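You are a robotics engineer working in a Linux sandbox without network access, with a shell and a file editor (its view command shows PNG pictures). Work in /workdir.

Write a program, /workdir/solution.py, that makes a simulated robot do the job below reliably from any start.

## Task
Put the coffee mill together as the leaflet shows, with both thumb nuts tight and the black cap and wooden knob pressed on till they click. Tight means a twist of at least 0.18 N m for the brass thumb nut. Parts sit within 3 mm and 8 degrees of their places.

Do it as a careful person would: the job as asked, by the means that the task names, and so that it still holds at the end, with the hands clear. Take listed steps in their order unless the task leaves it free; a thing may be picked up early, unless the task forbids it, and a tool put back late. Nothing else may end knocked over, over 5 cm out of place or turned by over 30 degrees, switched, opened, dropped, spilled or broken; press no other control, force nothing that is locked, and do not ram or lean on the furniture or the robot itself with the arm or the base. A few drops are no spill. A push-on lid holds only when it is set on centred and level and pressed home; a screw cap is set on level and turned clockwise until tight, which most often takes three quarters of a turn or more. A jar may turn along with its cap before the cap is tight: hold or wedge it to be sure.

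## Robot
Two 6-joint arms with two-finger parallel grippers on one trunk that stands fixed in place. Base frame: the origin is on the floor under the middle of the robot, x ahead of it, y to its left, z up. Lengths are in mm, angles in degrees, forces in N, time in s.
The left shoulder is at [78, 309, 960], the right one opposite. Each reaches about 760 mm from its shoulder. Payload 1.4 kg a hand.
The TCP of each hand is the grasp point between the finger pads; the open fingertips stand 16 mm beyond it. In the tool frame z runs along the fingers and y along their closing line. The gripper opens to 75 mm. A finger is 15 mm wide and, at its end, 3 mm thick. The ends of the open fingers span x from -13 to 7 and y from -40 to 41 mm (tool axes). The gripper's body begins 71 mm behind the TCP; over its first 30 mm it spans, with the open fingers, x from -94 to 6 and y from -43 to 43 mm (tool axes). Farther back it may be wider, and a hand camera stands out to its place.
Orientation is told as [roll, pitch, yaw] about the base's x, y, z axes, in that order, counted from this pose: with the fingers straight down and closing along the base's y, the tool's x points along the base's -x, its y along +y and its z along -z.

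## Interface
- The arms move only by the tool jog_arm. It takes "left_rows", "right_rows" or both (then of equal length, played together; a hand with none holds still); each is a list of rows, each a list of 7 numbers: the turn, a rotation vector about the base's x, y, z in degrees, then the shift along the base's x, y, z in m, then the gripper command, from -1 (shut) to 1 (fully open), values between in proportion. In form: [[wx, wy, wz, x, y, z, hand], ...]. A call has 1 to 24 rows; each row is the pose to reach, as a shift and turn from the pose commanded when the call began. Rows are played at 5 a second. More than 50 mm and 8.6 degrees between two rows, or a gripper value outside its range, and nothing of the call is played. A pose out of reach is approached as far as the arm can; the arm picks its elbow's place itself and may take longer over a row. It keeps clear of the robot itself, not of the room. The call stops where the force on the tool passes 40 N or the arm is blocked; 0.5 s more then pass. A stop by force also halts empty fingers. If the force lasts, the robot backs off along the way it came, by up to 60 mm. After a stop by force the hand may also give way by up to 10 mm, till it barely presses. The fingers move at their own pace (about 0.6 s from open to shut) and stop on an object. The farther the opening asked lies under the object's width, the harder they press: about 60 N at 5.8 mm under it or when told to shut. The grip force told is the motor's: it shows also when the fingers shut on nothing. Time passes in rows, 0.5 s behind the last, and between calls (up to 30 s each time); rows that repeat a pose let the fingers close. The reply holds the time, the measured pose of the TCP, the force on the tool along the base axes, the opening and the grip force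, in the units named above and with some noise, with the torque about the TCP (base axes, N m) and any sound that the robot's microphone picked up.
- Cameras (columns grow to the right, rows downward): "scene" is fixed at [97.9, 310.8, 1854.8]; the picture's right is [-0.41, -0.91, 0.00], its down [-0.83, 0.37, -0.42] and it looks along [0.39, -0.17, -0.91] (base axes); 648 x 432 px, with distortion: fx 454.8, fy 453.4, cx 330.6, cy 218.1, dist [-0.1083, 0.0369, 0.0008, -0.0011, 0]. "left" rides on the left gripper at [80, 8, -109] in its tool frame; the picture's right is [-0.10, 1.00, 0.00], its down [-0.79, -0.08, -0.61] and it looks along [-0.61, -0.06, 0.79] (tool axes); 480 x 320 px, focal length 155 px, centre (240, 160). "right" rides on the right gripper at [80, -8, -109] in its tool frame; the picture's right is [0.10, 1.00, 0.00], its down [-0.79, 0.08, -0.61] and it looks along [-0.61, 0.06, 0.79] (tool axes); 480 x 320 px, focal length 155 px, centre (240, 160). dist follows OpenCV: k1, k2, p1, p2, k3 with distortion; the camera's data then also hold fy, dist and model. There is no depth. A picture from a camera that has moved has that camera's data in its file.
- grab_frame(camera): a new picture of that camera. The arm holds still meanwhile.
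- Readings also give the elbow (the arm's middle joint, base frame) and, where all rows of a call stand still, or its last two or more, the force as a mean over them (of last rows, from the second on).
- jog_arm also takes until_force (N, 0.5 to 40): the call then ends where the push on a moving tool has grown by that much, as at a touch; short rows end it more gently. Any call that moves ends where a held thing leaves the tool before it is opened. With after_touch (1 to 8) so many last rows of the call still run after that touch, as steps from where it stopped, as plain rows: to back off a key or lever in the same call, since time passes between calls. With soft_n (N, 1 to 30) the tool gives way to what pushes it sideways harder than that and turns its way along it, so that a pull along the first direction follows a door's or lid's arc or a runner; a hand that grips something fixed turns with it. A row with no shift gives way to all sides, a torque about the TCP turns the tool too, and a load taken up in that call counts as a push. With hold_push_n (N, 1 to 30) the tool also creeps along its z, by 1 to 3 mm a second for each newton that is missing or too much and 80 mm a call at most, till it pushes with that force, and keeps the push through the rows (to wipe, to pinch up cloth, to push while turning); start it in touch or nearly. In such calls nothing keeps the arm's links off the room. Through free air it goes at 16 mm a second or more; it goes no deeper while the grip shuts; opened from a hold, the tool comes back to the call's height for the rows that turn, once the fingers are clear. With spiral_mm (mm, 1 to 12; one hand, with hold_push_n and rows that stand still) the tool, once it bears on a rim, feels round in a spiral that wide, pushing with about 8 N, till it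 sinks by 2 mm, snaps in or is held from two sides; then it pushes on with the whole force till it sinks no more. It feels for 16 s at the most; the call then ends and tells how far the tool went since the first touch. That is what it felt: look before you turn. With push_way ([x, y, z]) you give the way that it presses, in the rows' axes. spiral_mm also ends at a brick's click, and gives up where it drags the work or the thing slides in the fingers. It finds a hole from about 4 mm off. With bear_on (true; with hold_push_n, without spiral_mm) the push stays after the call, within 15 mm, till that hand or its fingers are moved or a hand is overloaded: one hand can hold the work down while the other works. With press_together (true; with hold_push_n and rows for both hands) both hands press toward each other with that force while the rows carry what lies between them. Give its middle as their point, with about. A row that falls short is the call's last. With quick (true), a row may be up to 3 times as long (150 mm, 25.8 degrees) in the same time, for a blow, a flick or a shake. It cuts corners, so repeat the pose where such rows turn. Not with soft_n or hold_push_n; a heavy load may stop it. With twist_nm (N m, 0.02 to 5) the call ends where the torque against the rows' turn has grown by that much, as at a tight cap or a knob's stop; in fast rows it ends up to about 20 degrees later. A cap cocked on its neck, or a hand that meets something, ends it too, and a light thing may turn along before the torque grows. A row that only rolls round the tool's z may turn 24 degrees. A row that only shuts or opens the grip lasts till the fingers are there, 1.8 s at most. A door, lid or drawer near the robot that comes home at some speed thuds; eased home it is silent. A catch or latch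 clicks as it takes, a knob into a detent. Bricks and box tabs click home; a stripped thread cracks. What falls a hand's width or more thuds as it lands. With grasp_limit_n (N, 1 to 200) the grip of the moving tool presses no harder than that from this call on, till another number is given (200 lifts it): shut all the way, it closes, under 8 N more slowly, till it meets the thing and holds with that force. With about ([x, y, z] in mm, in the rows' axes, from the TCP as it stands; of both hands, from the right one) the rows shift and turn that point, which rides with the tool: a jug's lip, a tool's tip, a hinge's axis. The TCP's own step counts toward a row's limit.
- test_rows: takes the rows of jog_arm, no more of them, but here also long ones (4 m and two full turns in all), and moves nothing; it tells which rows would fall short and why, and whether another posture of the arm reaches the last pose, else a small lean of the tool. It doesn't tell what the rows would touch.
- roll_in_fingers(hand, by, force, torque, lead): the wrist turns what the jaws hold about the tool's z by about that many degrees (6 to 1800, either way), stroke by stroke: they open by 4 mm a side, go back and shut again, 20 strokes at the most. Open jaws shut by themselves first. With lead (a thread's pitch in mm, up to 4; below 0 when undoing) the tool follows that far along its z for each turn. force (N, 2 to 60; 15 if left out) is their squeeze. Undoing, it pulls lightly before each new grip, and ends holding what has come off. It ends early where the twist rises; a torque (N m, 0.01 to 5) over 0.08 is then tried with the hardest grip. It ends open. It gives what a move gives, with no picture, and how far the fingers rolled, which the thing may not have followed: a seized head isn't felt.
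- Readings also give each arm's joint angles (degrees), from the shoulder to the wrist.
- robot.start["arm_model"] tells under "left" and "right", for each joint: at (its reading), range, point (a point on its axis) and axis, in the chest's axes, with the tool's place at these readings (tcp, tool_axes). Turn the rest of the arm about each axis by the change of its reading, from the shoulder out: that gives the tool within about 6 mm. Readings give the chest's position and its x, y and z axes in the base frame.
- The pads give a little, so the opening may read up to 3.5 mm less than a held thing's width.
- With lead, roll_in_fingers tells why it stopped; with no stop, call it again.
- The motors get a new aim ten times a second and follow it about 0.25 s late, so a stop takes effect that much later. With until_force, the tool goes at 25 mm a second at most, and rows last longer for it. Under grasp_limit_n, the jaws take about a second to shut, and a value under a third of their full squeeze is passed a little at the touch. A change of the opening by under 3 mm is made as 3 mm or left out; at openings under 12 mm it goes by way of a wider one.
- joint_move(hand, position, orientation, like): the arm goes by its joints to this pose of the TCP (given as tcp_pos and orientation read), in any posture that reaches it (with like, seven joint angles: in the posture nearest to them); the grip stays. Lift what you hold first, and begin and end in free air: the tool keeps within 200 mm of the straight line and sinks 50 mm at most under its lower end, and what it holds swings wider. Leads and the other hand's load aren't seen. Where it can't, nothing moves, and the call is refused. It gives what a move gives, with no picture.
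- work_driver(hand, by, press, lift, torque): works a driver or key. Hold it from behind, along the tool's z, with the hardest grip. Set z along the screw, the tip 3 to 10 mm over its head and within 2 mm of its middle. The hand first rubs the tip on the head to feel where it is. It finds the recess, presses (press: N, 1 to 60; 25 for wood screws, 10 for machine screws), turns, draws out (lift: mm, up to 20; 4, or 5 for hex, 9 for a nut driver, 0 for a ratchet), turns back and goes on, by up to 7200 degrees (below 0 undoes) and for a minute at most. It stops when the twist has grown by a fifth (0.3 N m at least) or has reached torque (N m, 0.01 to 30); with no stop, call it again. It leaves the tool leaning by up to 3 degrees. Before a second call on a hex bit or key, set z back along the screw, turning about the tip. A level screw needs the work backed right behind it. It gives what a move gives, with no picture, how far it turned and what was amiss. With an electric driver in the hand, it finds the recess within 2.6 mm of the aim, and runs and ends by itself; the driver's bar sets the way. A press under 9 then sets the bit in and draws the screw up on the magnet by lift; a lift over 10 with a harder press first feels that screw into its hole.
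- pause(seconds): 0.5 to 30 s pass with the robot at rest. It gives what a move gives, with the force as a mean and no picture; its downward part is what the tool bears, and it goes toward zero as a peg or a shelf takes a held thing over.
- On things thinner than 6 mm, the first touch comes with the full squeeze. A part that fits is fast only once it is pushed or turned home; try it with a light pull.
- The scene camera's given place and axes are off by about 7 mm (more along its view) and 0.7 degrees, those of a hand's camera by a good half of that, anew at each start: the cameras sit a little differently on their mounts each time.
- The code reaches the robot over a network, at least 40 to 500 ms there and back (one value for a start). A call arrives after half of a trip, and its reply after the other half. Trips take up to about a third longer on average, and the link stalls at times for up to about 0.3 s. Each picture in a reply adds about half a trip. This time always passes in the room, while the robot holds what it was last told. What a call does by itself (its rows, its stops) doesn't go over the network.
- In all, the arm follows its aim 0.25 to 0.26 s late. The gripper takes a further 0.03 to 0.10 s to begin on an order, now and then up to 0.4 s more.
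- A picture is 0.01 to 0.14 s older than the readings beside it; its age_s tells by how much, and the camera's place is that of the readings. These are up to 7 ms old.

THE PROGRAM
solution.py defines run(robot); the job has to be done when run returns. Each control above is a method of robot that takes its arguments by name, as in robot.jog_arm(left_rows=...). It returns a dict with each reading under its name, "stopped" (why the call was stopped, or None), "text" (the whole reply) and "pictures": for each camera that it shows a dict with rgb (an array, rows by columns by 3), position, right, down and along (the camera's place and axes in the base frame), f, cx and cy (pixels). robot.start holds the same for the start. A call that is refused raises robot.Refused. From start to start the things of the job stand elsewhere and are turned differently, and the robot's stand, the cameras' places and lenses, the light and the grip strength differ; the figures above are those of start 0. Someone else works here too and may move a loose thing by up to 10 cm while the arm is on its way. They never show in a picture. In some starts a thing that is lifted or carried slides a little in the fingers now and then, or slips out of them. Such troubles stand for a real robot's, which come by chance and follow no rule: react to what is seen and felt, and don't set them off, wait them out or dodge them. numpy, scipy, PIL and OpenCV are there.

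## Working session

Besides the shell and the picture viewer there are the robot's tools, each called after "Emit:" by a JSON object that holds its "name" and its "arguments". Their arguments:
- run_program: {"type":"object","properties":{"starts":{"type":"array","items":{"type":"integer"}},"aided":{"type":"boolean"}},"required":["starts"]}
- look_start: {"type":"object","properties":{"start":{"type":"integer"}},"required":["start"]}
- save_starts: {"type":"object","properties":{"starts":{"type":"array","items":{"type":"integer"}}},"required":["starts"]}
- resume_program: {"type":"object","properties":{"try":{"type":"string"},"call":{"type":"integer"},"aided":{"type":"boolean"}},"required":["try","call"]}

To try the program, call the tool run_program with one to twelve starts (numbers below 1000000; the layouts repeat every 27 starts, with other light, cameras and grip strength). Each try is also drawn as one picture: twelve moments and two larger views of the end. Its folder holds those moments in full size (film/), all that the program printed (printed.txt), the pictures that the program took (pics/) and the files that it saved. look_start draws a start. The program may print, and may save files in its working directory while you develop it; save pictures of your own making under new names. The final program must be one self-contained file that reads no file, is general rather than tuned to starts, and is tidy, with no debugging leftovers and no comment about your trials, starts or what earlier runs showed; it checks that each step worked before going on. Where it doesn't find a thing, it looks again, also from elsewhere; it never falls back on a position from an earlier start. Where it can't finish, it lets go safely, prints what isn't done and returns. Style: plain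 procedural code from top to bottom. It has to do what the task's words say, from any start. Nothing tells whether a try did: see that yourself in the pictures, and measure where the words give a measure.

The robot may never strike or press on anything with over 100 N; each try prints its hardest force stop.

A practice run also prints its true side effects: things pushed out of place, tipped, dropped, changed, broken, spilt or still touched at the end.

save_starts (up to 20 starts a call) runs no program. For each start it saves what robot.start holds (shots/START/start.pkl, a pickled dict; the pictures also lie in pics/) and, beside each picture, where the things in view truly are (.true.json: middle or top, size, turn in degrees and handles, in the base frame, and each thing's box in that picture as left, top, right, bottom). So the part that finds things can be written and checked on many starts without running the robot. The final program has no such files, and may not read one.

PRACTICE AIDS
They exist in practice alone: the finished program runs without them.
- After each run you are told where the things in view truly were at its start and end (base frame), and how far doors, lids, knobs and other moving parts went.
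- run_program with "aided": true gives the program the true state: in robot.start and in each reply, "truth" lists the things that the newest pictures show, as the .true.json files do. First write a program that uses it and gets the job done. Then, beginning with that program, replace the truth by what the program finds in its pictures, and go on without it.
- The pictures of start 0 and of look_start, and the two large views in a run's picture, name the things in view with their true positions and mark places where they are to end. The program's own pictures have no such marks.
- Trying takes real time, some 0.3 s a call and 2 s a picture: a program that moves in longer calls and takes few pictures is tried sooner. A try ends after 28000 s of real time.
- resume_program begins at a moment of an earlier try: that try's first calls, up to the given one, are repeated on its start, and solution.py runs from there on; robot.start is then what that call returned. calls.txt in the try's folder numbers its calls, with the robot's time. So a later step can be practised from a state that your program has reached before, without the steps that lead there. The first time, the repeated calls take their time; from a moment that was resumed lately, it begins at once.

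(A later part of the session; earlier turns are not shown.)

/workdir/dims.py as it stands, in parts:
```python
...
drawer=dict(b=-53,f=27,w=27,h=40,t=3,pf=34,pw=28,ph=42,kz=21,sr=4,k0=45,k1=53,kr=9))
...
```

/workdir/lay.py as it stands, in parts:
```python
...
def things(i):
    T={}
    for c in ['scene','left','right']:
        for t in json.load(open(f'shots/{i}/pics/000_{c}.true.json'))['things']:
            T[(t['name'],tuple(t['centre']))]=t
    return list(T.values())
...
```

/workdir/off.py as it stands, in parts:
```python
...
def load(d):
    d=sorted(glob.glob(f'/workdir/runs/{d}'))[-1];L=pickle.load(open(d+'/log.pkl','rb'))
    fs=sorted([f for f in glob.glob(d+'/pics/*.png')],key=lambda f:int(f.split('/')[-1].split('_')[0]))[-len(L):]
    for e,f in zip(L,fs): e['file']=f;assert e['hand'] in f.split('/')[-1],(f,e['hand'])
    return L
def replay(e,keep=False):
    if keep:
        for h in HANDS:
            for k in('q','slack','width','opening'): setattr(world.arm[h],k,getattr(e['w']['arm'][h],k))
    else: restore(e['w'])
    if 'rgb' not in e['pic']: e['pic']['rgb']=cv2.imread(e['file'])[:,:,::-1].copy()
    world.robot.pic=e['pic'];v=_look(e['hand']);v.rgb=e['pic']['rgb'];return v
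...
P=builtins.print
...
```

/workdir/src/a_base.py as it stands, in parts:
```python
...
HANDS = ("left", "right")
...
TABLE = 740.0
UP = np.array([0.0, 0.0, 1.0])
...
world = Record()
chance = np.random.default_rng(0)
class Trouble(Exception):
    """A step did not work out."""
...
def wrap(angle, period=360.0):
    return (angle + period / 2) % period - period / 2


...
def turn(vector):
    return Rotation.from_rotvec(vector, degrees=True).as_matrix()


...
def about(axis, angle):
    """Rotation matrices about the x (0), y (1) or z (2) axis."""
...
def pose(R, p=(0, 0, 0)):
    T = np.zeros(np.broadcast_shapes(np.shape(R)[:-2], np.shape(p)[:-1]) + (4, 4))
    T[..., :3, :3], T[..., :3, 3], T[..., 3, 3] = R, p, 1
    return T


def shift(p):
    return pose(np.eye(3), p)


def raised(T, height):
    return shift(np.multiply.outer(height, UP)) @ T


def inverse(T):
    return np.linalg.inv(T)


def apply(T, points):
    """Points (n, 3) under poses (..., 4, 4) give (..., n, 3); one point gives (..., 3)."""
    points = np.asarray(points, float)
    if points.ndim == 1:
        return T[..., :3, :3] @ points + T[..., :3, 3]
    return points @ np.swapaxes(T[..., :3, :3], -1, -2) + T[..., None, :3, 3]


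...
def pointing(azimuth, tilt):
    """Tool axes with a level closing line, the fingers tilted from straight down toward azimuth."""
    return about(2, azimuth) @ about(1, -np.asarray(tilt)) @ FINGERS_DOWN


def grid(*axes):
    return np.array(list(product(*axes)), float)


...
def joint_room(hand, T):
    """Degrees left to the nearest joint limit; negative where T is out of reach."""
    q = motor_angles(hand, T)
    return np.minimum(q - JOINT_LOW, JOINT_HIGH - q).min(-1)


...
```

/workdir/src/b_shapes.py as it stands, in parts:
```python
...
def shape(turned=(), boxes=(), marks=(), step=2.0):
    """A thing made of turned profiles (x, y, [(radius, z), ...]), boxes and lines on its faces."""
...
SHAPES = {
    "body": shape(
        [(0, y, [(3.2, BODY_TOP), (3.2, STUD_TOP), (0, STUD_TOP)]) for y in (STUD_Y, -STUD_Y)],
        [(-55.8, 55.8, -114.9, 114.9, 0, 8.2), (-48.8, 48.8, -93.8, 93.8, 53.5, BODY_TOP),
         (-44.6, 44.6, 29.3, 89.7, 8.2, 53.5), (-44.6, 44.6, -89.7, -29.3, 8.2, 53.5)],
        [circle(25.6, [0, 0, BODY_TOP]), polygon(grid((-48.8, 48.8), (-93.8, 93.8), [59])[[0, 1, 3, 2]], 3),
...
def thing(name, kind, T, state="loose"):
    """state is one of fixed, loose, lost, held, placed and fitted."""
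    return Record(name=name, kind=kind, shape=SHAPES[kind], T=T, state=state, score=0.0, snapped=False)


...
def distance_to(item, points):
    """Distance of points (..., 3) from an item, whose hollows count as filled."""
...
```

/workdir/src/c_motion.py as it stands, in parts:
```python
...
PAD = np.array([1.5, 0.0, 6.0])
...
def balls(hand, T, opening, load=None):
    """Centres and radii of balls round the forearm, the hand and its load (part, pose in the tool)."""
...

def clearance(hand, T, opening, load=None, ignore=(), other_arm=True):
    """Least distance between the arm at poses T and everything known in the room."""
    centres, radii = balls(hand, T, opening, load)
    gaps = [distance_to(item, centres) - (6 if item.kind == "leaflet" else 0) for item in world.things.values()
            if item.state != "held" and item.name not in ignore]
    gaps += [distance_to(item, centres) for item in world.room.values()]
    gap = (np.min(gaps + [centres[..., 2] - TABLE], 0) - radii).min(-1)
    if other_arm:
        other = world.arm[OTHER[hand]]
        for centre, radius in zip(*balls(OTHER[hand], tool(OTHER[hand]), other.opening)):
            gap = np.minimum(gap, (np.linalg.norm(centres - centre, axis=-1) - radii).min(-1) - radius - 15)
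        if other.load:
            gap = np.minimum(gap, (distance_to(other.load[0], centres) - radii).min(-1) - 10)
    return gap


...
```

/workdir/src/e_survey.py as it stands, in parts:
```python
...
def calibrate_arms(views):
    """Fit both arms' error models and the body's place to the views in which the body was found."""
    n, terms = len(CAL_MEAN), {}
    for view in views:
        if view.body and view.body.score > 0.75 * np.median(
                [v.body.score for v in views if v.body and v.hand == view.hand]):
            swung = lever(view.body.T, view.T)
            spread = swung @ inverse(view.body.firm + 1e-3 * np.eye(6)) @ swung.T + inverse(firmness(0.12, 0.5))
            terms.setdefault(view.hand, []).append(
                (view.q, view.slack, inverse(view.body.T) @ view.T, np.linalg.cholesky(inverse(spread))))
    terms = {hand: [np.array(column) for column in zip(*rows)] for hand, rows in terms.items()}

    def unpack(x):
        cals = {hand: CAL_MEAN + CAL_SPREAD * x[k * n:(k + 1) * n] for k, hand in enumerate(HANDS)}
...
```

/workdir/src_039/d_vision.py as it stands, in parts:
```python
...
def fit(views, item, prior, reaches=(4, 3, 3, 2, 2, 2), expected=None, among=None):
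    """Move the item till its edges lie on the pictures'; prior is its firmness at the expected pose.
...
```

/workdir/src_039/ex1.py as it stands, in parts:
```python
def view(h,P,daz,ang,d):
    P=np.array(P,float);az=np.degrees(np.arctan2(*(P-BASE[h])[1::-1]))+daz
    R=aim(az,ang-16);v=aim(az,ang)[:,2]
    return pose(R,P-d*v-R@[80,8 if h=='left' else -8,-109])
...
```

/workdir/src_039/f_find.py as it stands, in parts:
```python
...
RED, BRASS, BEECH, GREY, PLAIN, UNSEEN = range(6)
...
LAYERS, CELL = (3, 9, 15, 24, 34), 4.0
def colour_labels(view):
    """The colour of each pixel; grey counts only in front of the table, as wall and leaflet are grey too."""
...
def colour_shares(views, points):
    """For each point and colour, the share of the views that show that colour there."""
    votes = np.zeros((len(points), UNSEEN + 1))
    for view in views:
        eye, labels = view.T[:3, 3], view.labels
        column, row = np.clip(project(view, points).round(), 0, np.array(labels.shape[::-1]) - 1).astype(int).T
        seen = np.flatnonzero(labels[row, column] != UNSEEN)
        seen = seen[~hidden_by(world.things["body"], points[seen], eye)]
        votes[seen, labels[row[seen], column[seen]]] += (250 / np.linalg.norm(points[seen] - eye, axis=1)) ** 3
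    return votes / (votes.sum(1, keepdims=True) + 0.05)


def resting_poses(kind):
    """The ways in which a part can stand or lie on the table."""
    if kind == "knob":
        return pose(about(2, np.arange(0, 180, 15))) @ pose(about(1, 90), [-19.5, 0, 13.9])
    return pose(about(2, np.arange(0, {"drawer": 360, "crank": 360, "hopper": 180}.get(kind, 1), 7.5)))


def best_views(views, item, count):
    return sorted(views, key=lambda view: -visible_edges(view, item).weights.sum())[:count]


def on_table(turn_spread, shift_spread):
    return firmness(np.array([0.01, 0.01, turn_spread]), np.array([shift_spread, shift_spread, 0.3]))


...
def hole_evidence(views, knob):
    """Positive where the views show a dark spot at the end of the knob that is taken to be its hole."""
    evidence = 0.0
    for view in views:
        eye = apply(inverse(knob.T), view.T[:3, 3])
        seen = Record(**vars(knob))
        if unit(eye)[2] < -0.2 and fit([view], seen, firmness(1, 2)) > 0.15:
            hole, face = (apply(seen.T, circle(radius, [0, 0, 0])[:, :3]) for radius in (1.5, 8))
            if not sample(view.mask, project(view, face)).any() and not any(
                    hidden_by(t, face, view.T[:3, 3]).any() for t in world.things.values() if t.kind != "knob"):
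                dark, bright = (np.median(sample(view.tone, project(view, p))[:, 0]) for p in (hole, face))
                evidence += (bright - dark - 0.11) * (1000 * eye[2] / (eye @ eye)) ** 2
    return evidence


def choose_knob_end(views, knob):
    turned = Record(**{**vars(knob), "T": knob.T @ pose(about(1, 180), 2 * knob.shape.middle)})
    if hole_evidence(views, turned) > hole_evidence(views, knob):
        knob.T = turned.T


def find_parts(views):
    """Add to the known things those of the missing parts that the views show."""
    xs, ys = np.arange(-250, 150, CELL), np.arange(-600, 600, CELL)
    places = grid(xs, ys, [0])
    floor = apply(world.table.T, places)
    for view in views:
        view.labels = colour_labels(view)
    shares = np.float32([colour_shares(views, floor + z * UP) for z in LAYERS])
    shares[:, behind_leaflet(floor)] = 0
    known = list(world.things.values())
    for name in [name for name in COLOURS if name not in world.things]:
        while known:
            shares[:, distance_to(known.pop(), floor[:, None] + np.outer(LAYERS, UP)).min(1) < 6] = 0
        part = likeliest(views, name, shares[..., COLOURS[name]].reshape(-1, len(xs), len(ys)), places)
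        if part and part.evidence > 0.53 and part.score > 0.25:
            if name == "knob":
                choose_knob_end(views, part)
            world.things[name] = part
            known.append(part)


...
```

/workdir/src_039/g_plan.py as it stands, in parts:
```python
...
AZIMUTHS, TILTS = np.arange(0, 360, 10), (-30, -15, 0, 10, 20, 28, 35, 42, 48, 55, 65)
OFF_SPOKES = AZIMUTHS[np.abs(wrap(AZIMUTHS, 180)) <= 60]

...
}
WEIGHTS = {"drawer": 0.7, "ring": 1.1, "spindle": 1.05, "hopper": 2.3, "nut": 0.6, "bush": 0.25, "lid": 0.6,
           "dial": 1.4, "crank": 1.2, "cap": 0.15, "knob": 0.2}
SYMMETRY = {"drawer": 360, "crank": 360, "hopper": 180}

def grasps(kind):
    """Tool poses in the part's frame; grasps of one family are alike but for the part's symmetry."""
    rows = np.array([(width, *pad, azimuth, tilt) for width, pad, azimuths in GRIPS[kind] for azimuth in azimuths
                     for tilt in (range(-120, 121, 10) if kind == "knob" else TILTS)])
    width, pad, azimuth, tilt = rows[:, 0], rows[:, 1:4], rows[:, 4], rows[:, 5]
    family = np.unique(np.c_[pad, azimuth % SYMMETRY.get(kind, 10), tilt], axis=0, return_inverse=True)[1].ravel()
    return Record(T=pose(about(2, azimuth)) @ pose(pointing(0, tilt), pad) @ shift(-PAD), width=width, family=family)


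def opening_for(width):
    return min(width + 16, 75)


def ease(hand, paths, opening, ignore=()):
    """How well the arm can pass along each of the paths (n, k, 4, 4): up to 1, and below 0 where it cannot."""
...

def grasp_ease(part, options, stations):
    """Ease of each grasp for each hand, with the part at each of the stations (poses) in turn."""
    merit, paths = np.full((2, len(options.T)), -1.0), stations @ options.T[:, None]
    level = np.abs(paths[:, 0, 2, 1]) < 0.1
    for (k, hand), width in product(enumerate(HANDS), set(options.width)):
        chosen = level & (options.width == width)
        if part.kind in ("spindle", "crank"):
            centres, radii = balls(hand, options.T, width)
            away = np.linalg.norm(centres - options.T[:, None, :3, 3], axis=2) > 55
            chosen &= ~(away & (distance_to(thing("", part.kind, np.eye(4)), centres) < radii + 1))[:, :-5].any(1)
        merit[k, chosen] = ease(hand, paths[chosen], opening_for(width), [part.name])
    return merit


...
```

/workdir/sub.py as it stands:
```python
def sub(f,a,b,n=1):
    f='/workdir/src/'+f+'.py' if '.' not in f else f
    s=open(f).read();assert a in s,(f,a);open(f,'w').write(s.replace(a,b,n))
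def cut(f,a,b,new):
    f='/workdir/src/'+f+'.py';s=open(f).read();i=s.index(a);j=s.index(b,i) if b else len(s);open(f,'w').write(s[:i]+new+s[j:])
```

```bash
cd /workdir && python - <<'E'
from sub import *
cut('f_find','def choose_knob_end','def find_parts','''def front_evidence(views, drawer):
    """How well the views show the drawer's outline, and brass where its knob is taken to be."""
    fit(best_views(views, drawer, 8), drawer, on_table(8, 8))
    knob = apply(drawer.T, grid((-62, -58), (-4, 0, 4), (18, 22, 26)))
    return drawer.score + colour_shares(views, knob)[:, BRASS].mean() / 2


def turned_round(part):
    flip = pose(about(1, 180), 2 * part.shape.middle) if part.kind == "knob" else pose(about(2, 180), [-7, 0, 0])
    return Record(**{**vars(part), "T": part.T @ flip})


def choose_end(views, part, margin=0.0):
    """The knob and the drawer look much alike from both ends; tell whether the part had to be turned round."""
    evidence, turned = {"knob": hole_evidence, "drawer": front_evidence}.get(part.kind), turned_round(part)
    wrong = evidence and evidence(views, turned) > evidence(views, Record(**vars(part))) + margin
    if wrong:
        part.T = turned.T
    return wrong


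''')
sub('f_find','''            if name == "knob":
                choose_knob_end(views, part)
''','''            choose_end(views, part)
''')
sub('f_find','''    for view in views:
        view.labels = colour_labels(view)
''','')
sub('f_find','eye, labels = view.T[:3, 3], view.labels','eye, labels = view.T[:3, 3], colour_labels(view)')
sub('f_find','''    shares = np.float32([colour_shares(views, floor + z * UP) for z in LAYERS])
''','''    shares = colour_shares(views, np.vstack([floor + z * UP for z in LAYERS]))
    shares = np.float32(np.split(shares, len(LAYERS)))
''')
E
cat > t1.py <<'E'
from off import *
for s in (8,0,4,6,7,10,11,12,14,15,16,17):
    L=load(f'039_start{s}')
    for kind,ev in (('drawer',front_evidence),('knob',hole_evidence)):
        es=[e for e in L if e['by'][-1]=='pick' and e.get('items') and e['items'][0].kind==kind][:3];V=[];o=[]
        for e in es:
            V.append(replay(e));d=e['items'][0];d.shape=SHAPES[kind]
            o+=[ev(V,Record(**vars(d)))-ev(V,turned_round(d))]
        if o: P(s,kind,np.array(o))
E
python t1.py
```

```text
8 drawer [-0.26 -0.19 -0.27]
0 drawer [0.24 0.55 0.36]
4 drawer [0.43 0.45 0.58]
6 drawer [0.66 0.65 0.65]
6 knob [-0.09 -0.03  1.42]
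7 drawer [0.61 0.64 0.63]
7 knob [ 0.05 -0.33  2.75]
10 drawer [0.63 0.61 0.59]
11 drawer [0.29 0.52 0.39]
12 drawer [0.39 0.59 0.43]
12 knob [0.07 1.54 6.66]
14 drawer [0.58 0.52 0.31]
15 drawer [0.7  0.68 0.68]
16 drawer [0.65 0.64 0.61]
17 drawer [0.59 0.61 0.6 ]
```

```bash
cd /workdir && python - <<'E'
from sub import *
sub('f_find','(1000 * eye[2] / (eye @ eye)) ** 2','(380 * eye[2] / (eye @ eye)) ** 2')
cut('c_motion','def clearance','    if other_arm:','''def room_around(points, ignore=()):
    """Distance of points from the nearest thing known in the room."""
    gaps = [distance_to(item, points) - (5 if item.kind == "leaflet" else 0) for item in world.things.values()
            if item.state != "held" and item.name not in ignore]
    return np.min(gaps + [distance_to(item, points) for item in world.room.values()] + [points[..., 2] - TABLE], 0)


def clearance(hand, T, opening, load=None, ignore=(), other_arm=True):
    """Least distance between the arm at poses T and everything else."""
    centres, radii = balls(hand, T, opening, load)
    gap = (room_around(centres, ignore) - radii).min(-1)
''')
cut('g_plan','OFF_SPOKES =','WEIGHTS =','''

def grip(width, pad, azimuths=AZIMUTHS, tilts=TILTS, worth=1.0):
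    """Rows of the width gripped, the pads' place (ahead, to the side, up), the fingers' direction and the worth."""
    return np.array([(width, *pad, azimuth, tilt, worth) for azimuth, tilt in product(azimuths, tilts)])


# Grips of no worth serve only to get a part out of a cramped place.
GRIPS = {
    "drawer": [grip(54.8, (-26, 0, 30), [0]), grip(54.8, (10, 0, 30), [180]),
               grip(10.4, (0, 41.4, 42), [90]), grip(10.4, (0, -41.4, 42), [270]),
               grip(3.3, (0, -37.8, 40), [90], worth=0), grip(3.3, (0, 37.8, 40), [270], worth=0)]
    + [grip(3.2, (ahead, side, 40), [0, 180], worth=0) for ahead, side in product((-20, 0, 20), (25.8, -25.8))],
    "ring": [grip(49.8, (0, 0, 18))] + [grip(4.5, (0, side, 18), worth=0) for side in (22.5, -22.5)],
    "spindle": [grip(11.4, (0, 0, 62)), grip(9.6, (0, 0, 102))],
    "hopper": [grip(27.0, (0, 0, 37), AZIMUTHS[np.abs(wrap(AZIMUTHS, 180)) <= 30], TILTS[2:-2])]
    + [grip(3.2, (0, side, 46), AZIMUTHS[np.abs(wrap(AZIMUTHS, 180)) <= 60], worth=0.1) for side in (38.3, -38.3)],
    "nut": [grip(29.4, (0, 0, 16))],
    "bush": [grip(26.4, (0, 0, 19))],
    "lid": [grip(29.6, (0, 0, 23))],
    "dial": [grip(23.8, (0, 0, 21))],
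    "crank": [grip(23.0, (0, 0, 18.5), AZIMUTHS[3::6])]
    + [grip(15.6, (ahead, 0, 14), [0 if ahead > 0 else 180], worth=0) for ahead in (-60, -35, 35, 60)],
    "cap": [grip(25.6, (0, 0, 15.5))],
    "knob": [grip(27.8, (0, 0, 22), tilts=range(-120, 121, 10)),
             grip(27.8, (0, 0, 20), tilts=range(130, 231, 10), worth=0.5)],
}
''')
cut('g_plan','def grasps','def opening_for','''def grasps(kind):
    """Tool poses in the part's frame; grasps of one family are alike but for the part's symmetry."""
    rows = np.vstack(GRIPS[kind])
    width, pad, (azimuth, tilt, worth) = rows[:, 0], rows[:, 1:4], rows[:, 4:].T
    family = np.unique(np.c_[pad, azimuth % SYMMETRY.get(kind, 10), tilt], axis=0, return_inverse=True)[1].ravel()
    T = pose(about(2, azimuth)) @ pose(pointing(0, tilt), pad) @ shift(-PAD)
    return Record(T=T, width=width, family=family, worth=worth)


''')
cut('g_plan','def grasp_ease',None,'''def grasp_ease(part, options, stations, ignore=()):
    """Ease of each grasp for each hand, with the part at each of the stations (poses) in turn."""
    merit, paths = np.full((2, len(options.T)), -1.0), stations @ options.T[:, None]
    level = (np.abs(paths[:, 0, 2, 1]) < 0.1) & (options.worth > 0)
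    for (k, hand), width in product(enumerate(HANDS), set(options.width)):
        chosen = level & (options.width == width)
        if part.kind in ("spindle", "crank"):
            centres, radii = balls(hand, options.T, width)
            away = np.linalg.norm(centres - options.T[:, None, :3, 3], axis=2) > 55
            chosen &= ~(away & (distance_to(thing("", part.kind, np.eye(4)), centres) < radii + 1))[:, :-5].any(1)
        merit[k, chosen] = ease(hand, paths[chosen], opening_for(width), [part.name, *ignore])
    return merit * options.worth


def lifting(T):
    return raised(T, np.array([0, 25, 55]))


def free_spots(part, count):
    """Poses on the front of the table, away from everything, at which a part can be put down."""
    poses = pose(about(2, AZIMUTHS)) @ resting_poses(part.kind)[0]
    places = chance.uniform([-225, -520, 0], [-40, 520, 0], (1500, 3))
    spots = world.table.T @ shift(places) @ poses[chance.integers(len(poses), size=len(places))]
    points = apply(spots, part.shape.edges[::8, :3])
    others = [t for t in world.things.values() if t is not part] + list(world.room.values())
    others += [world.drawer_lane] * (world.things["drawer"].state != "fitted" and part.name != "drawer")
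    gap = np.min([distance_to(item, points).min(1) for item in others], 0)
    gap = np.minimum(gap, 2 * (apply(inverse(world.table.T), points)[..., 0].min(1) + 245))
    return spots[np.argsort(-np.minimum(gap, 30), kind="stable")[:np.clip((gap > 18).sum(), 5, count)]]


def cramped_move(part, ignore=()):
    """The roomiest grasp of a part that is hard to get at, be it slanted and with the very tips of the fingers."""
    options, best = grasps(part.kind), Record(merit=-np.inf)
    level = np.flatnonzero(np.abs((part.T @ options.T)[:, 2, 1]) < 0.1)
    k, pitch, slant, rise = grid(level, (-3, -1, 1, 3), range(-24, 25, 6), (0, 2.5, 5)).T
    width, square = options.width[k.astype(int)], options.T[k.astype(int)] @ pose(about(1, pitch), PAD)
    T = raised(part.T, rise) @ square @ pose(about(0, slant)) @ shift(-PAD)
    shallow = rise + width / 2 * np.abs(T[:, 2, 1])
    for hand, w in product(HANDS, set(width)):
        room = joint_room(hand, lifting(T[:, None])).min(1)
        able = np.flatnonzero((width == w) & (room > 0) & (shallow < (1 if w == 15.6 else 5.8)))
        tips = apply(T[able], grid((-2, 7.5), np.array([-1, 1]) * (opening_for(w) / 2 + 1), [15.3]))
        able = able[room_around(tips, [part.name, *ignore]).min(1) > 2]
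        if len(able):
            gap = clearance(hand, T[able], opening_for(w), ignore=[part.name, *ignore], other_arm=False)
            merit = np.minimum(np.minimum(gap, room[able] / 2), 9) - 0.4 * shallow[able] - np.abs(slant[able]) / 20
            if merit.max() > best.merit:
                j = able[merit.argmax()]
                best = Record(merit=merit.max(), hand=hand, width=w, grasp=inverse(part.T) @ T[j], slant=slant[j],
                              goal=None, direct=False)
                best.info = "CRAMPED merit %.1f gap %.1f room %.0f slant %d rise %.1f w %d" % (merit.max(), gap[merit.argmax()], room[j], slant[j], rise[j], w)  #D
    if best.merit < -6:
        raise Trouble(f"the {part.name} cannot be reached")
    return best


def plan(part, stations, aside=False):
    """The first move of the easiest way to bring a part to the stations, by way of the table if need be or if aside.

    Gives the hand, the grasp's width, the tool's pose in the part's frame, the part's next pose
    and whether that is the first station.
    """
    options = grasps(part.kind)
    members = options.family == np.arange(options.family.max() + 1)[:, None]

    def node(poses):
        merit = np.where(members, grasp_ease(part, options, poses)[:, None], -1)
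        return Record(T=poses[0], merit=merit.max(2).ravel(), grasp=merit.argmax(2).ravel(), worth=1.0)

    def best_next(here, nodes):
        worth = np.array([np.clip(np.minimum(here.merit, n.merit), 0, 1) * n.worth for n in nodes])
        worth *= [1 + (here.merit + n.merit) / 1e3 for n in nodes]
        k, choice = np.unravel_index(worth.argmax(), worth.shape)
        return worth.max(), nodes[k], choice

    start, goal, spots = node(lifting(part.T)), node(stations), []
    if aside or part.state == "loose" and best_next(start, [goal])[0] < min(start.merit.max(), goal.merit.max(), 0.6) / 2:
        spots = [node(lifting(T)) for T in free_spots(part, 50)]
        for spot in spots:
            spot.worth = 0.3 * best_next(spot, [goal])[0] + 1e-4
        for spot in spots:
            spot.worth = max(spot.worth, 0.3 * best_next(spot, spots)[0])
    worth, end, choice = best_next(start, [goal] * (not aside) + spots)
    if worth <= 0 and part.state == "loose":
        return cramped_move(part)
    if worth <= 0 or goal.merit.max() <= 0 and not aside:
        raise Trouble(f"the place of the {part.name} cannot be reached")
    grasp = options.T[start.grasp[choice]]
    return Record(hand=HANDS[choice // len(members)], width=options.width[start.grasp[choice]], grasp=grasp, slant=0,
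                  info="%.2f %.2f %.2f w %d" % (worth, start.merit.max(), goal.merit.max(), options.width[start.grasp[choice]]),  #D
                  goal=end.T @ options.T[end.grasp[choice]] @ inverse(grasp), direct=end is goal)


''')
E
```

```text
(no output)
```

```bash
cd /workdir && wc -l src/*.py && cat src/a_base.py src/b_shapes.py
```

```text
   221 src/a_base.py
   144 src/b_shapes.py
   259 src/c_motion.py
   210 src/d_vision.py
    57 src/dev.py
   178 src/e_survey.py
    29 src/ex1.py
    15 src/ex2.py
    11 src/ex3.py
    22 src/ex4.py
    15 src/ex5.py
   181 src/f_find.py
   153 src/g_plan.py
   279 src/h_handle.py
   225 src/i_steps.py
    59 src/j_main.py
    59 src/kin0.py
    86 src/vis0.py
  2203 total
"""Put the coffee mill together in the order of its leaflet.

The arms first calibrate themselves on the mill's fixed body and survey the table. Each part is then
found by fitting its outline to the hand cameras' pictures, lined up over its place under the eyes
of both hands, lowered, and checked. Lengths are in mm, angles in degrees, poses are 4x4 matrices.
"""
from contextlib import suppress
from itertools import product
from types import SimpleNamespace as Record

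import cv2
import numpy as np
from scipy.optimize import least_squares
from scipy.spatial.transform import Rotation

HANDS = ("left", "right")
OTHER = {"left": "right", "right": "left"}
TABLE = 740.0
UP = np.array([0.0, 0.0, 1.0])
FINGERS_DOWN = np.diag([-1.0, 1.0, -1.0])

world = Record()
chance = np.random.default_rng(0)


class Trouble(Exception):
    """A step did not work out."""


# ---------------------------------------------------------------- geometry

def unit(v):
    return v / (np.linalg.norm(v, axis=-1, keepdims=True) + 1e-12)


def wrap(angle, period=360.0):
    return (angle + period / 2) % period - period / 2


def heading(v):
    return np.degrees(np.arctan2(v[..., 1], v[..., 0]))


def turn(vector):
    return Rotation.from_rotvec(vector, degrees=True).as_matrix()


def turn_vector(R):
    return Rotation.from_matrix(R).as_rotvec(degrees=True)


def about(axis, angle):
    """Rotation matrices about the x (0), y (1) or z (2) axis."""
    a = np.radians(angle)
    i, j = (axis + 1) % 3, (axis + 2) % 3
    R = np.zeros(np.shape(a) + (3, 3))
    R[..., axis, axis] = 1
    R[..., i, i] = R[..., j, j] = np.cos(a)
    R[..., j, i], R[..., i, j] = np.sin(a), -np.sin(a)
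    return R


def pose(R, p=(0, 0, 0)):
    T = np.zeros(np.broadcast_shapes(np.shape(R)[:-2], np.shape(p)[:-1]) + (4, 4))
    T[..., :3, :3], T[..., :3, 3], T[..., 3, 3] = R, p, 1
    return T


def shift(p):
    return pose(np.eye(3), p)


def raised(T, height):
    return shift(np.multiply.outer(height, UP)) @ T


def inverse(T):
    return np.linalg.inv(T)


def apply(T, points):
    """Points (n, 3) under poses (..., 4, 4) give (..., n, 3); one point gives (..., 3)."""
    points = np.asarray(points, float)
    if points.ndim == 1:
        return T[..., :3, :3] @ points + T[..., :3, 3]
    return points @ np.swapaxes(T[..., :3, :3], -1, -2) + T[..., None, :3, 3]


def nudged(T, step):
    """T turned about its own origin by step[:3] and shifted by step[3:], in base axes."""
    return pose(turn(step[..., :3]) @ T[:3, :3], T[:3, 3] + step[..., 3:])


def difference(T, origin):
    turned = turn_vector(T[..., :3, :3] @ np.swapaxes(origin[..., :3, :3], -1, -2))
    return np.concatenate([turned, T[..., :3, 3] - origin[..., :3, 3]], -1)


def lean(T):
    return np.degrees(np.arccos(np.clip(T[..., 2, 2], -1, 1)))


def pointing(azimuth, tilt):
    """Tool axes with a level closing line, the fingers tilted from straight down toward azimuth."""
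    return about(2, azimuth) @ about(1, -np.asarray(tilt)) @ FINGERS_DOWN


def grid(*axes):
    return np.array(list(product(*axes)), float)


# ---------------------------------------------------------------- arm model

SHOULDER = {"left": np.array([60.0, 300.0, 960.0]), "right": np.array([60.0, -300.0, 960.0])}
LINKS = np.array([264.0, 252.24, 74.0])
SHOULDER_OUT, FOREARM_BEND = 20.0, 13.76
WRIST = np.array([-44.0, 0.0, -166.3])
JOINT_LOW = np.array([-100, -60, 18, -86, -80, -114])
JOINT_HIGH = np.array([100, 110, 168, 86, 80, 114])
JOINT_SIGNS = {"left": [-1, 1, 1, 1, 1, 1], "right": [1, 1, 1, 1, -1, -1]}
SAG = np.array([0, 0.042, 0.07, 0.3, 0.6, 0])
BACKLASH = np.array([0.14, 0.06, 0.02, 0.03, 0.1, 0.045])

# What calibration finds: joint zeros, turn and shift of the shoulder, shift of the tool, turn of the camera.
CAL_MEAN = np.array([-0.15, 0.37, -0.41, 0, 0, 0, 0, -0.5, 0, 0, 0, 0, -1.7, 0, -0.7, 0, 0.1, 0])
CAL_SPREAD = np.array([0.45, 0.35, 0.4, 2.5, 2.5, 2.8, 0.25, 0.3, 0.1, 2, 2, 1, 0.4, 0.4, 0.7, 0.3, 0.3, 0.3])


def link_angles(q):
    return np.radians(np.cumsum(q[..., 1:4], -1) - [0, FOREARM_BEND, 0])


def link_ends(hand, q):
    """Elbow, wrist pitch joint and wrist centre."""
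    a, swing = link_angles(q), np.radians(q[..., :1])
    out, up = SHOULDER_OUT + np.cumsum(LINKS * np.sin(a), -1), np.cumsum(LINKS * np.cos(a), -1)
    return SHOULDER[hand] + np.stack([out * np.cos(swing), out * np.sin(swing), up], -1)


def forward(hand, q):
    """Tool pose for the joints swing, shoulder, elbow, wrist pitch, wrist side and roll."""
    R = about(2, q[..., 0]) @ about(1, q[..., 1:4].sum(-1) - 180) @ about(0, q[..., 4])
    R = R @ about(2, q[..., 5]) @ FINGERS_DOWN
    return pose(R, link_ends(hand, q)[..., 2, :] - R @ WRIST)


def jacobian(hand, q, point=(0, 0, 0)):
    """Turn and shift of a point of the tool per degree of each joint."""
    return 100 * difference(forward(hand, q + 0.01 * np.eye(6)) @ shift(point), forward(hand, q) @ shift(point)).T


def joints(hand, T):
    """Joint angles for tool poses; out of reach the elbow comes out straight."""
    w = apply(T, WRIST) - SHOULDER[hand]
    swing = heading(w)
    R = about(2, -swing) @ T[..., :3, :3] @ FINGERS_DOWN
    pitch = np.arctan2(R[..., 0, 2], R[..., 2, 2])
    side, roll = -np.arcsin(np.clip(R[..., 1, 2], -1, 1)), np.arctan2(R[..., 1, 0], R[..., 1, 1])
    upper, fore, wrist = LINKS
    out = np.hypot(w[..., 0], w[..., 1]) - SHOULDER_OUT + wrist * np.sin(pitch)
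    up = w[..., 2] + wrist * np.cos(pitch)
    bend = np.arccos(np.clip((out ** 2 + up ** 2 - upper ** 2 - fore ** 2) / (2 * upper * fore), -1, 1))
    shoulder = np.arctan2(out, up) - np.arctan2(fore * np.sin(bend), upper + fore * np.cos(bend))
    elbow = bend + np.radians(FOREARM_BEND)
    return np.stack([swing, *np.degrees([shoulder, elbow, pitch + np.pi - shoulder - elbow, side, roll])], -1)


def joint_loads(q):
    """The torques (N m) that the arm's own weight puts on its joints."""
    a, side = link_angles(q), np.radians(q[..., 4])
    wrist = 0.6 * np.sin(a[..., 2]) * (1 + np.cos(side))
    elbow = wrist + 5.5 * np.sin(a[..., 1])
    shoulder = elbow + 9 * np.sin(a[..., 0])
    return np.stack([0 * side, shoulder, elbow, wrist, 0.6 * np.sin(side) * np.cos(a[..., 2]), 0 * side], -1)


def joint_error(cal, q, slack):
    """How far the links lie from the motors' readings."""
    return cal[:6] - BACKLASH * slack + SAG * joint_loads(q)


def shoulder_error(hand, cal):
    return pose(turn(cal[6:9]), cal[9:12] + SHOULDER[hand]) @ shift(-SHOULDER[hand])


def true_pose(hand, cal, q, slack):
    return shoulder_error(hand, cal) @ forward(hand, q + joint_error(cal, q, slack)) @ shift(cal[12:15])


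def motor_angles(hand, T, slack=0.0):
    """The readings at which the tool truly stands at T."""
    cal = world.arm[hand].cal
    q = joints(hand, inverse(shoulder_error(hand, cal)) @ T @ shift(-cal[12:15]))
    return q - joint_error(cal, q - cal[:6], slack)


def joint_room(hand, T):
    """Degrees left to the nearest joint limit; negative where T is out of reach."""
    q = motor_angles(hand, T)
    return np.minimum(q - JOINT_LOW, JOINT_HIGH - q).min(-1)


def tool(hand):
    arm = world.arm[hand]
    return true_pose(hand, arm.cal, arm.q, arm.slack)


def read_pose(reply, hand):
    R = Rotation.from_euler("xyz", reply[hand + "_orientation"], degrees=True).as_matrix()
    return pose(R @ FINGERS_DOWN, reply[hand + "_tcp_pos"])


def read_joints(reply, hand):
    """Joint angles from the pose and the angles read together, which evens out their rounding."""
    T = read_pose(reply, hand)
    q = joints(hand, T)
    told = (np.delete(reply[hand + "_joint angles"], 2) - [0, 0, 0, 0, 90, 0]) * JOINT_SIGNS[hand]
    J = jacobian(hand, q)
    return q + np.linalg.solve(J.T @ J + np.eye(6), told - q)


# ---------------------------------------------------------------- shapes of the things

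def line(a, b, step=2.0):
    """Edge samples: rows of a point and the piece of edge that it stands for."""
    a, b = np.asarray(a, float), np.asarray(b, float)
    n = max(1, round(np.linalg.norm(b - a) / step))
    return np.c_[a + np.outer((np.arange(n) + 0.5) / n, b - a), np.tile((b - a) / n, (n, 1))]


def polygon(corners, step=2.0):
    return np.vstack([line(a, b, step) for a, b in zip(corners, [*corners[1:], corners[0]])])


def circle(radius, centre, R=np.eye(3), step=2.0):
    n = int(2 * np.pi * radius / step) + 6
    spokes = R @ about(2, np.arange(n) * 360 / n)
    return np.c_[centre + radius * spokes[:, :, 0], spokes[:, :, 1] * 2 * np.pi * radius / n]


def hexagon(flats, z):
    return polygon(about(2, np.arange(6) * 60.0) @ [flats / 3 ** 0.5, 0, z], 1.2)


def shape(turned=(), boxes=(), marks=(), step=2.0):
    """A thing made of turned profiles (x, y, [(radius, z), ...]), boxes and lines on its faces."""
    edges, cones = list(marks), []
    for x, y, profile in turned:
        profile = np.array(profile, float)
        way = unit(np.diff(profile, axis=0))
        sharp = np.r_[True, (way[1:] * way[:-1]).sum(1) < 0.8, True]
        cones += [[x, y, *a, *b] for a, b in zip(profile, profile[1:])]
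        edges += [circle(r, [x, y, z], step=step) for r, z in profile[sharp] if r > 0]
    for x0, x1, y0, y1, z0, z1 in boxes:
        corners = [(x0, y0), (x1, y0), (x1, y1), (x0, y1)]
        edges += [polygon([(*c, z) for c in corners], step) for z in (z0, z1)]
        edges += [line((*c, z0), (*c, z1), step) for c in corners]
    edges, cones = np.vstack(edges), np.reshape(cones, (-1, 6))
    middle = (edges[:, :3].min(0) + edges[:, :3].max(0)) / 2
    return Record(edges=edges, cones=cones, walls=cones[cones[:, 5] > cones[:, 3] + 1.5],
                  boxes=np.reshape(boxes, (-1, 3, 2)).astype(float), middle=middle,
                  radius=np.linalg.norm(edges[:, :3] - middle, axis=1).max())


BODY_TOP, STUD_Y, STUD_TOP, CRANK_ARM = 77.0, 74.0, 102.5, 95.0
SHAPES = {
    "body": shape(
        [(0, y, [(3.2, BODY_TOP), (3.2, STUD_TOP), (0, STUD_TOP)]) for y in (STUD_Y, -STUD_Y)],
        [(-55.8, 55.8, -114.9, 114.9, 0, 8.2), (-48.8, 48.8, -93.8, 93.8, 53.5, BODY_TOP),
         (-44.6, 44.6, 29.3, 89.7, 8.2, 53.5), (-44.6, 44.6, -89.7, -29.3, 8.2, 53.5)],
        [circle(25.6, [0, 0, BODY_TOP]), polygon(grid((-48.8, 48.8), (-93.8, 93.8), [59])[[0, 1, 3, 2]], 3),
         polygon([(-45, -37, 21.6), (-45, -83.3, 21.6), (-45, -83.3, 42.1), (-45, -37, 42.1)], 3)]
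        + [circle(5.2, [x, y, 9.7]) for x, y in product((-42.9, 42.9), (-103.8, 103.8))], step=3),
    "table": shape([], [(-250, 150, -600, 600, -0.5, 0)], step=12),
    "leaflet": shape([], [(0, 1, -210, 210, 0, 307)], step=6),
    "drawer": shape(
        [], [(-39.5, 39.5, -27.4, 27.4, 0, 39.7), (-46.6, -40, -27.7, 27.7, 0, 41.5)],
        [polygon([(x, y, 39.7) for x, y in ((-36.2, -24.2), (36.2, -24.2), (36.2, 24.2), (-36.2, 24.2))])]
        + [circle(8.5, [x, 0, 22], about(1, 90)) for x in (-57.7, -64.7)]),
    "ring": shape([(0, 0, [(24.9, 0), (24.9, 17.3), (20.8, 17.3), (18.4, 9)])]),
    "spindle": shape([(0, 0, [(0, 0), (16.5, 0), (8.4, 21), (5.7, 21), (5.7, 79.5), (4.2, 79.5),
                              (4.2, 118), (3.4, 118), (3.4, 130.7), (0, 130.7)])]),
    "hopper": shape(
        [(0, 0, [(22.4, 4), (39.9, 35.5), (39.9, 45.5), (36.7, 45.5), (36.7, 36), (19, 4)]),
         (0, 0, [(13.5, 26), (13.5, 36.7), (9.3, 36.7)])],
        [(-87.9, 87.9, -27.8, 27.8, 0, 4)],
        [circle(3.8, [x, 0, 4]) for x in (STUD_Y, -STUD_Y)]
        + [line([14 * s, y, 36.7], [34 * s, y, 36.7]) for s, y in product((1, -1), (3.9, -3.9))]),
    "nut": shape([(0, 0, [(0, 0), (8.8, 0), (8.8, 5.7), (14.7, 5.7), (14.7, 17.6), (0, 17.6)])],
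                 marks=[circle(3, [0, 0, 17.6])]),
    "bush": shape([(0, 0, [(0, 0), (8.9, 0), (8.9, 12), (13.2, 12), (13.2, 17.7), (0, 17.7)])],
                  marks=[circle(6.3, [0, 0, 17.7])]),
    "lid": shape([(0, 0, [(0, 0), (35, 0), (35, 5), (39.8, 5), (39.8, 8), (14.8, 8.4), (14.8, 22.5), (0, 22.5)])],
                 marks=[circle(7.1, [0, 0, 22.5])]),
    "dial": shape([(0, 0, [(0, 0), (23.7, 0), (23.7, 8.1), (11.9, 8.1), (11.9, 17.5), (0, 17.5)])],
                  marks=[circle(4.5, [0, 0, 17.5])]),
    "crank": shape([(0, 0, [(0, 0), (12.8, 0), (12.8, 16.7), (0, 16.7)]),
                    (CRANK_ARM, 0, [(3.9, 5), (3.9, 28.8), (0, 29.3)])],
                   [(10, 103.5, -7.8, 7.8, 0, 5)], [circle(4.6, [0, 0, 16.7])]),
    "cap": shape([(0, 0, [(0, 0), (12.8, 0), (12.8, 15), (10.8, 19), (0, 19)])]),
    "knob": shape([(0, 0, [(0, 0), (13.9, 0.4), (13.9, 35.4), (11.6, 39.1), (0, 39.1)])],
                  marks=[circle(4.2, [0, 0, 0])]),
}


def thing(name, kind, T, state="loose"):
    """state is one of fixed, loose, lost, held, placed and fitted."""
    return Record(name=name, kind=kind, shape=SHAPES[kind], T=T, state=state, score=0.0, snapped=False)


def outline(form, eye):
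    """Edge samples of a shape together with its silhouette as seen from eye."""
    edges = [form.edges]
    for x, y, r0, z0, r1, z1 in form.walls:
        cosine = (r0 + (r1 - r0) * (eye[2] - z0) / (z1 - z0)) / (np.hypot(eye[0] - x, eye[1] - y) + 1e-9)
        if abs(cosine) < 1:
            for a in np.arctan2(eye[1] - y, eye[0] - x) + np.array([1, -1]) * np.arccos(cosine):
                edges.append(line(*[[x + r * np.cos(a), y + r * np.sin(a), z] for r, z in ((r0, z0), (r1, z1))]))
    return np.vstack(edges)


def hidden_by(item, points, eye):
    """Which points have the item between themselves and the eye."""
    to_item, form = inverse(item.T), item.shape
    P = apply(to_item, points)
    D = apply(to_item, eye) - P
    far = np.linalg.norm(D, axis=1, keepdims=True)
    D = D / far + 1e-9
    near = np.linalg.norm(np.cross(form.middle - P, D), axis=1) < form.radius + 1
    if not near.any():
        return near
    P, D, far = P[near], D[near], far[near]
    hit = np.zeros(len(P), bool)
    for box in form.boxes:
        t = (box - P[:, :, None]) / D[:, :, None]
        enter, leave = t.min(2).max(1), t.max(2).min(1)
        hit |= (leave > enter + 0.2) & (leave > 1) & (enter < far[:, 0])
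    x, y, r0, z0, r1, z1 = form.cones.T
    height = np.where(z1 == z0, 1e-3, z1 - z0)
    px, py, pz, slope = P[:, :1] - x, P[:, 1:2] - y, P[:, 2:] - z0, (r1 - r0) / height
    r, dr = r0 + slope * pz, slope * D[:, 2:]
    a, b = D[:, :1] ** 2 + D[:, 1:2] ** 2 - dr ** 2, px * D[:, :1] + py * D[:, 1:2] - r * dr
    root = b * b - a * (px ** 2 + py ** 2 - r ** 2)
    for sign in (1, -1):
        t = (sign * np.sqrt(np.abs(root)) - b) / a
        along = (pz + t * D[:, 2:]) / height
        hit |= ((root > 0) & (t > 1) & (t < far) & (along >= 0) & (along <= 1)).any(1)
    near[near] = hit
    return near


def distance_to(item, points):
    """Distance of points (..., 3) from an item, whose hollows count as filled."""
    to_item, form = inverse(item.T), item.shape
    local = points @ to_item[:3, :3].T + to_item[:3, 3]
    distance = np.linalg.norm(local - form.middle, axis=-1) - form.radius
    near = distance < 70
    P = local[near]
    beyond = [np.maximum(box[:, 0] - P, P - box[:, 1]) for box in form.boxes]
    beyond += [np.c_[np.hypot(P[:, 0] - x, P[:, 1] - y) - np.interp(P[:, 2], (z0, z1), (r0, r1)),
                     np.maximum(z0 - P[:, 2], P[:, 2] - z1)] for x, y, r0, z0, r1, z1 in form.walls]
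    distance[near] = np.min([np.linalg.norm(np.maximum(b, 0), axis=1) + np.minimum(b.max(1), 0) for b in beyond], 0)
    return distance
```

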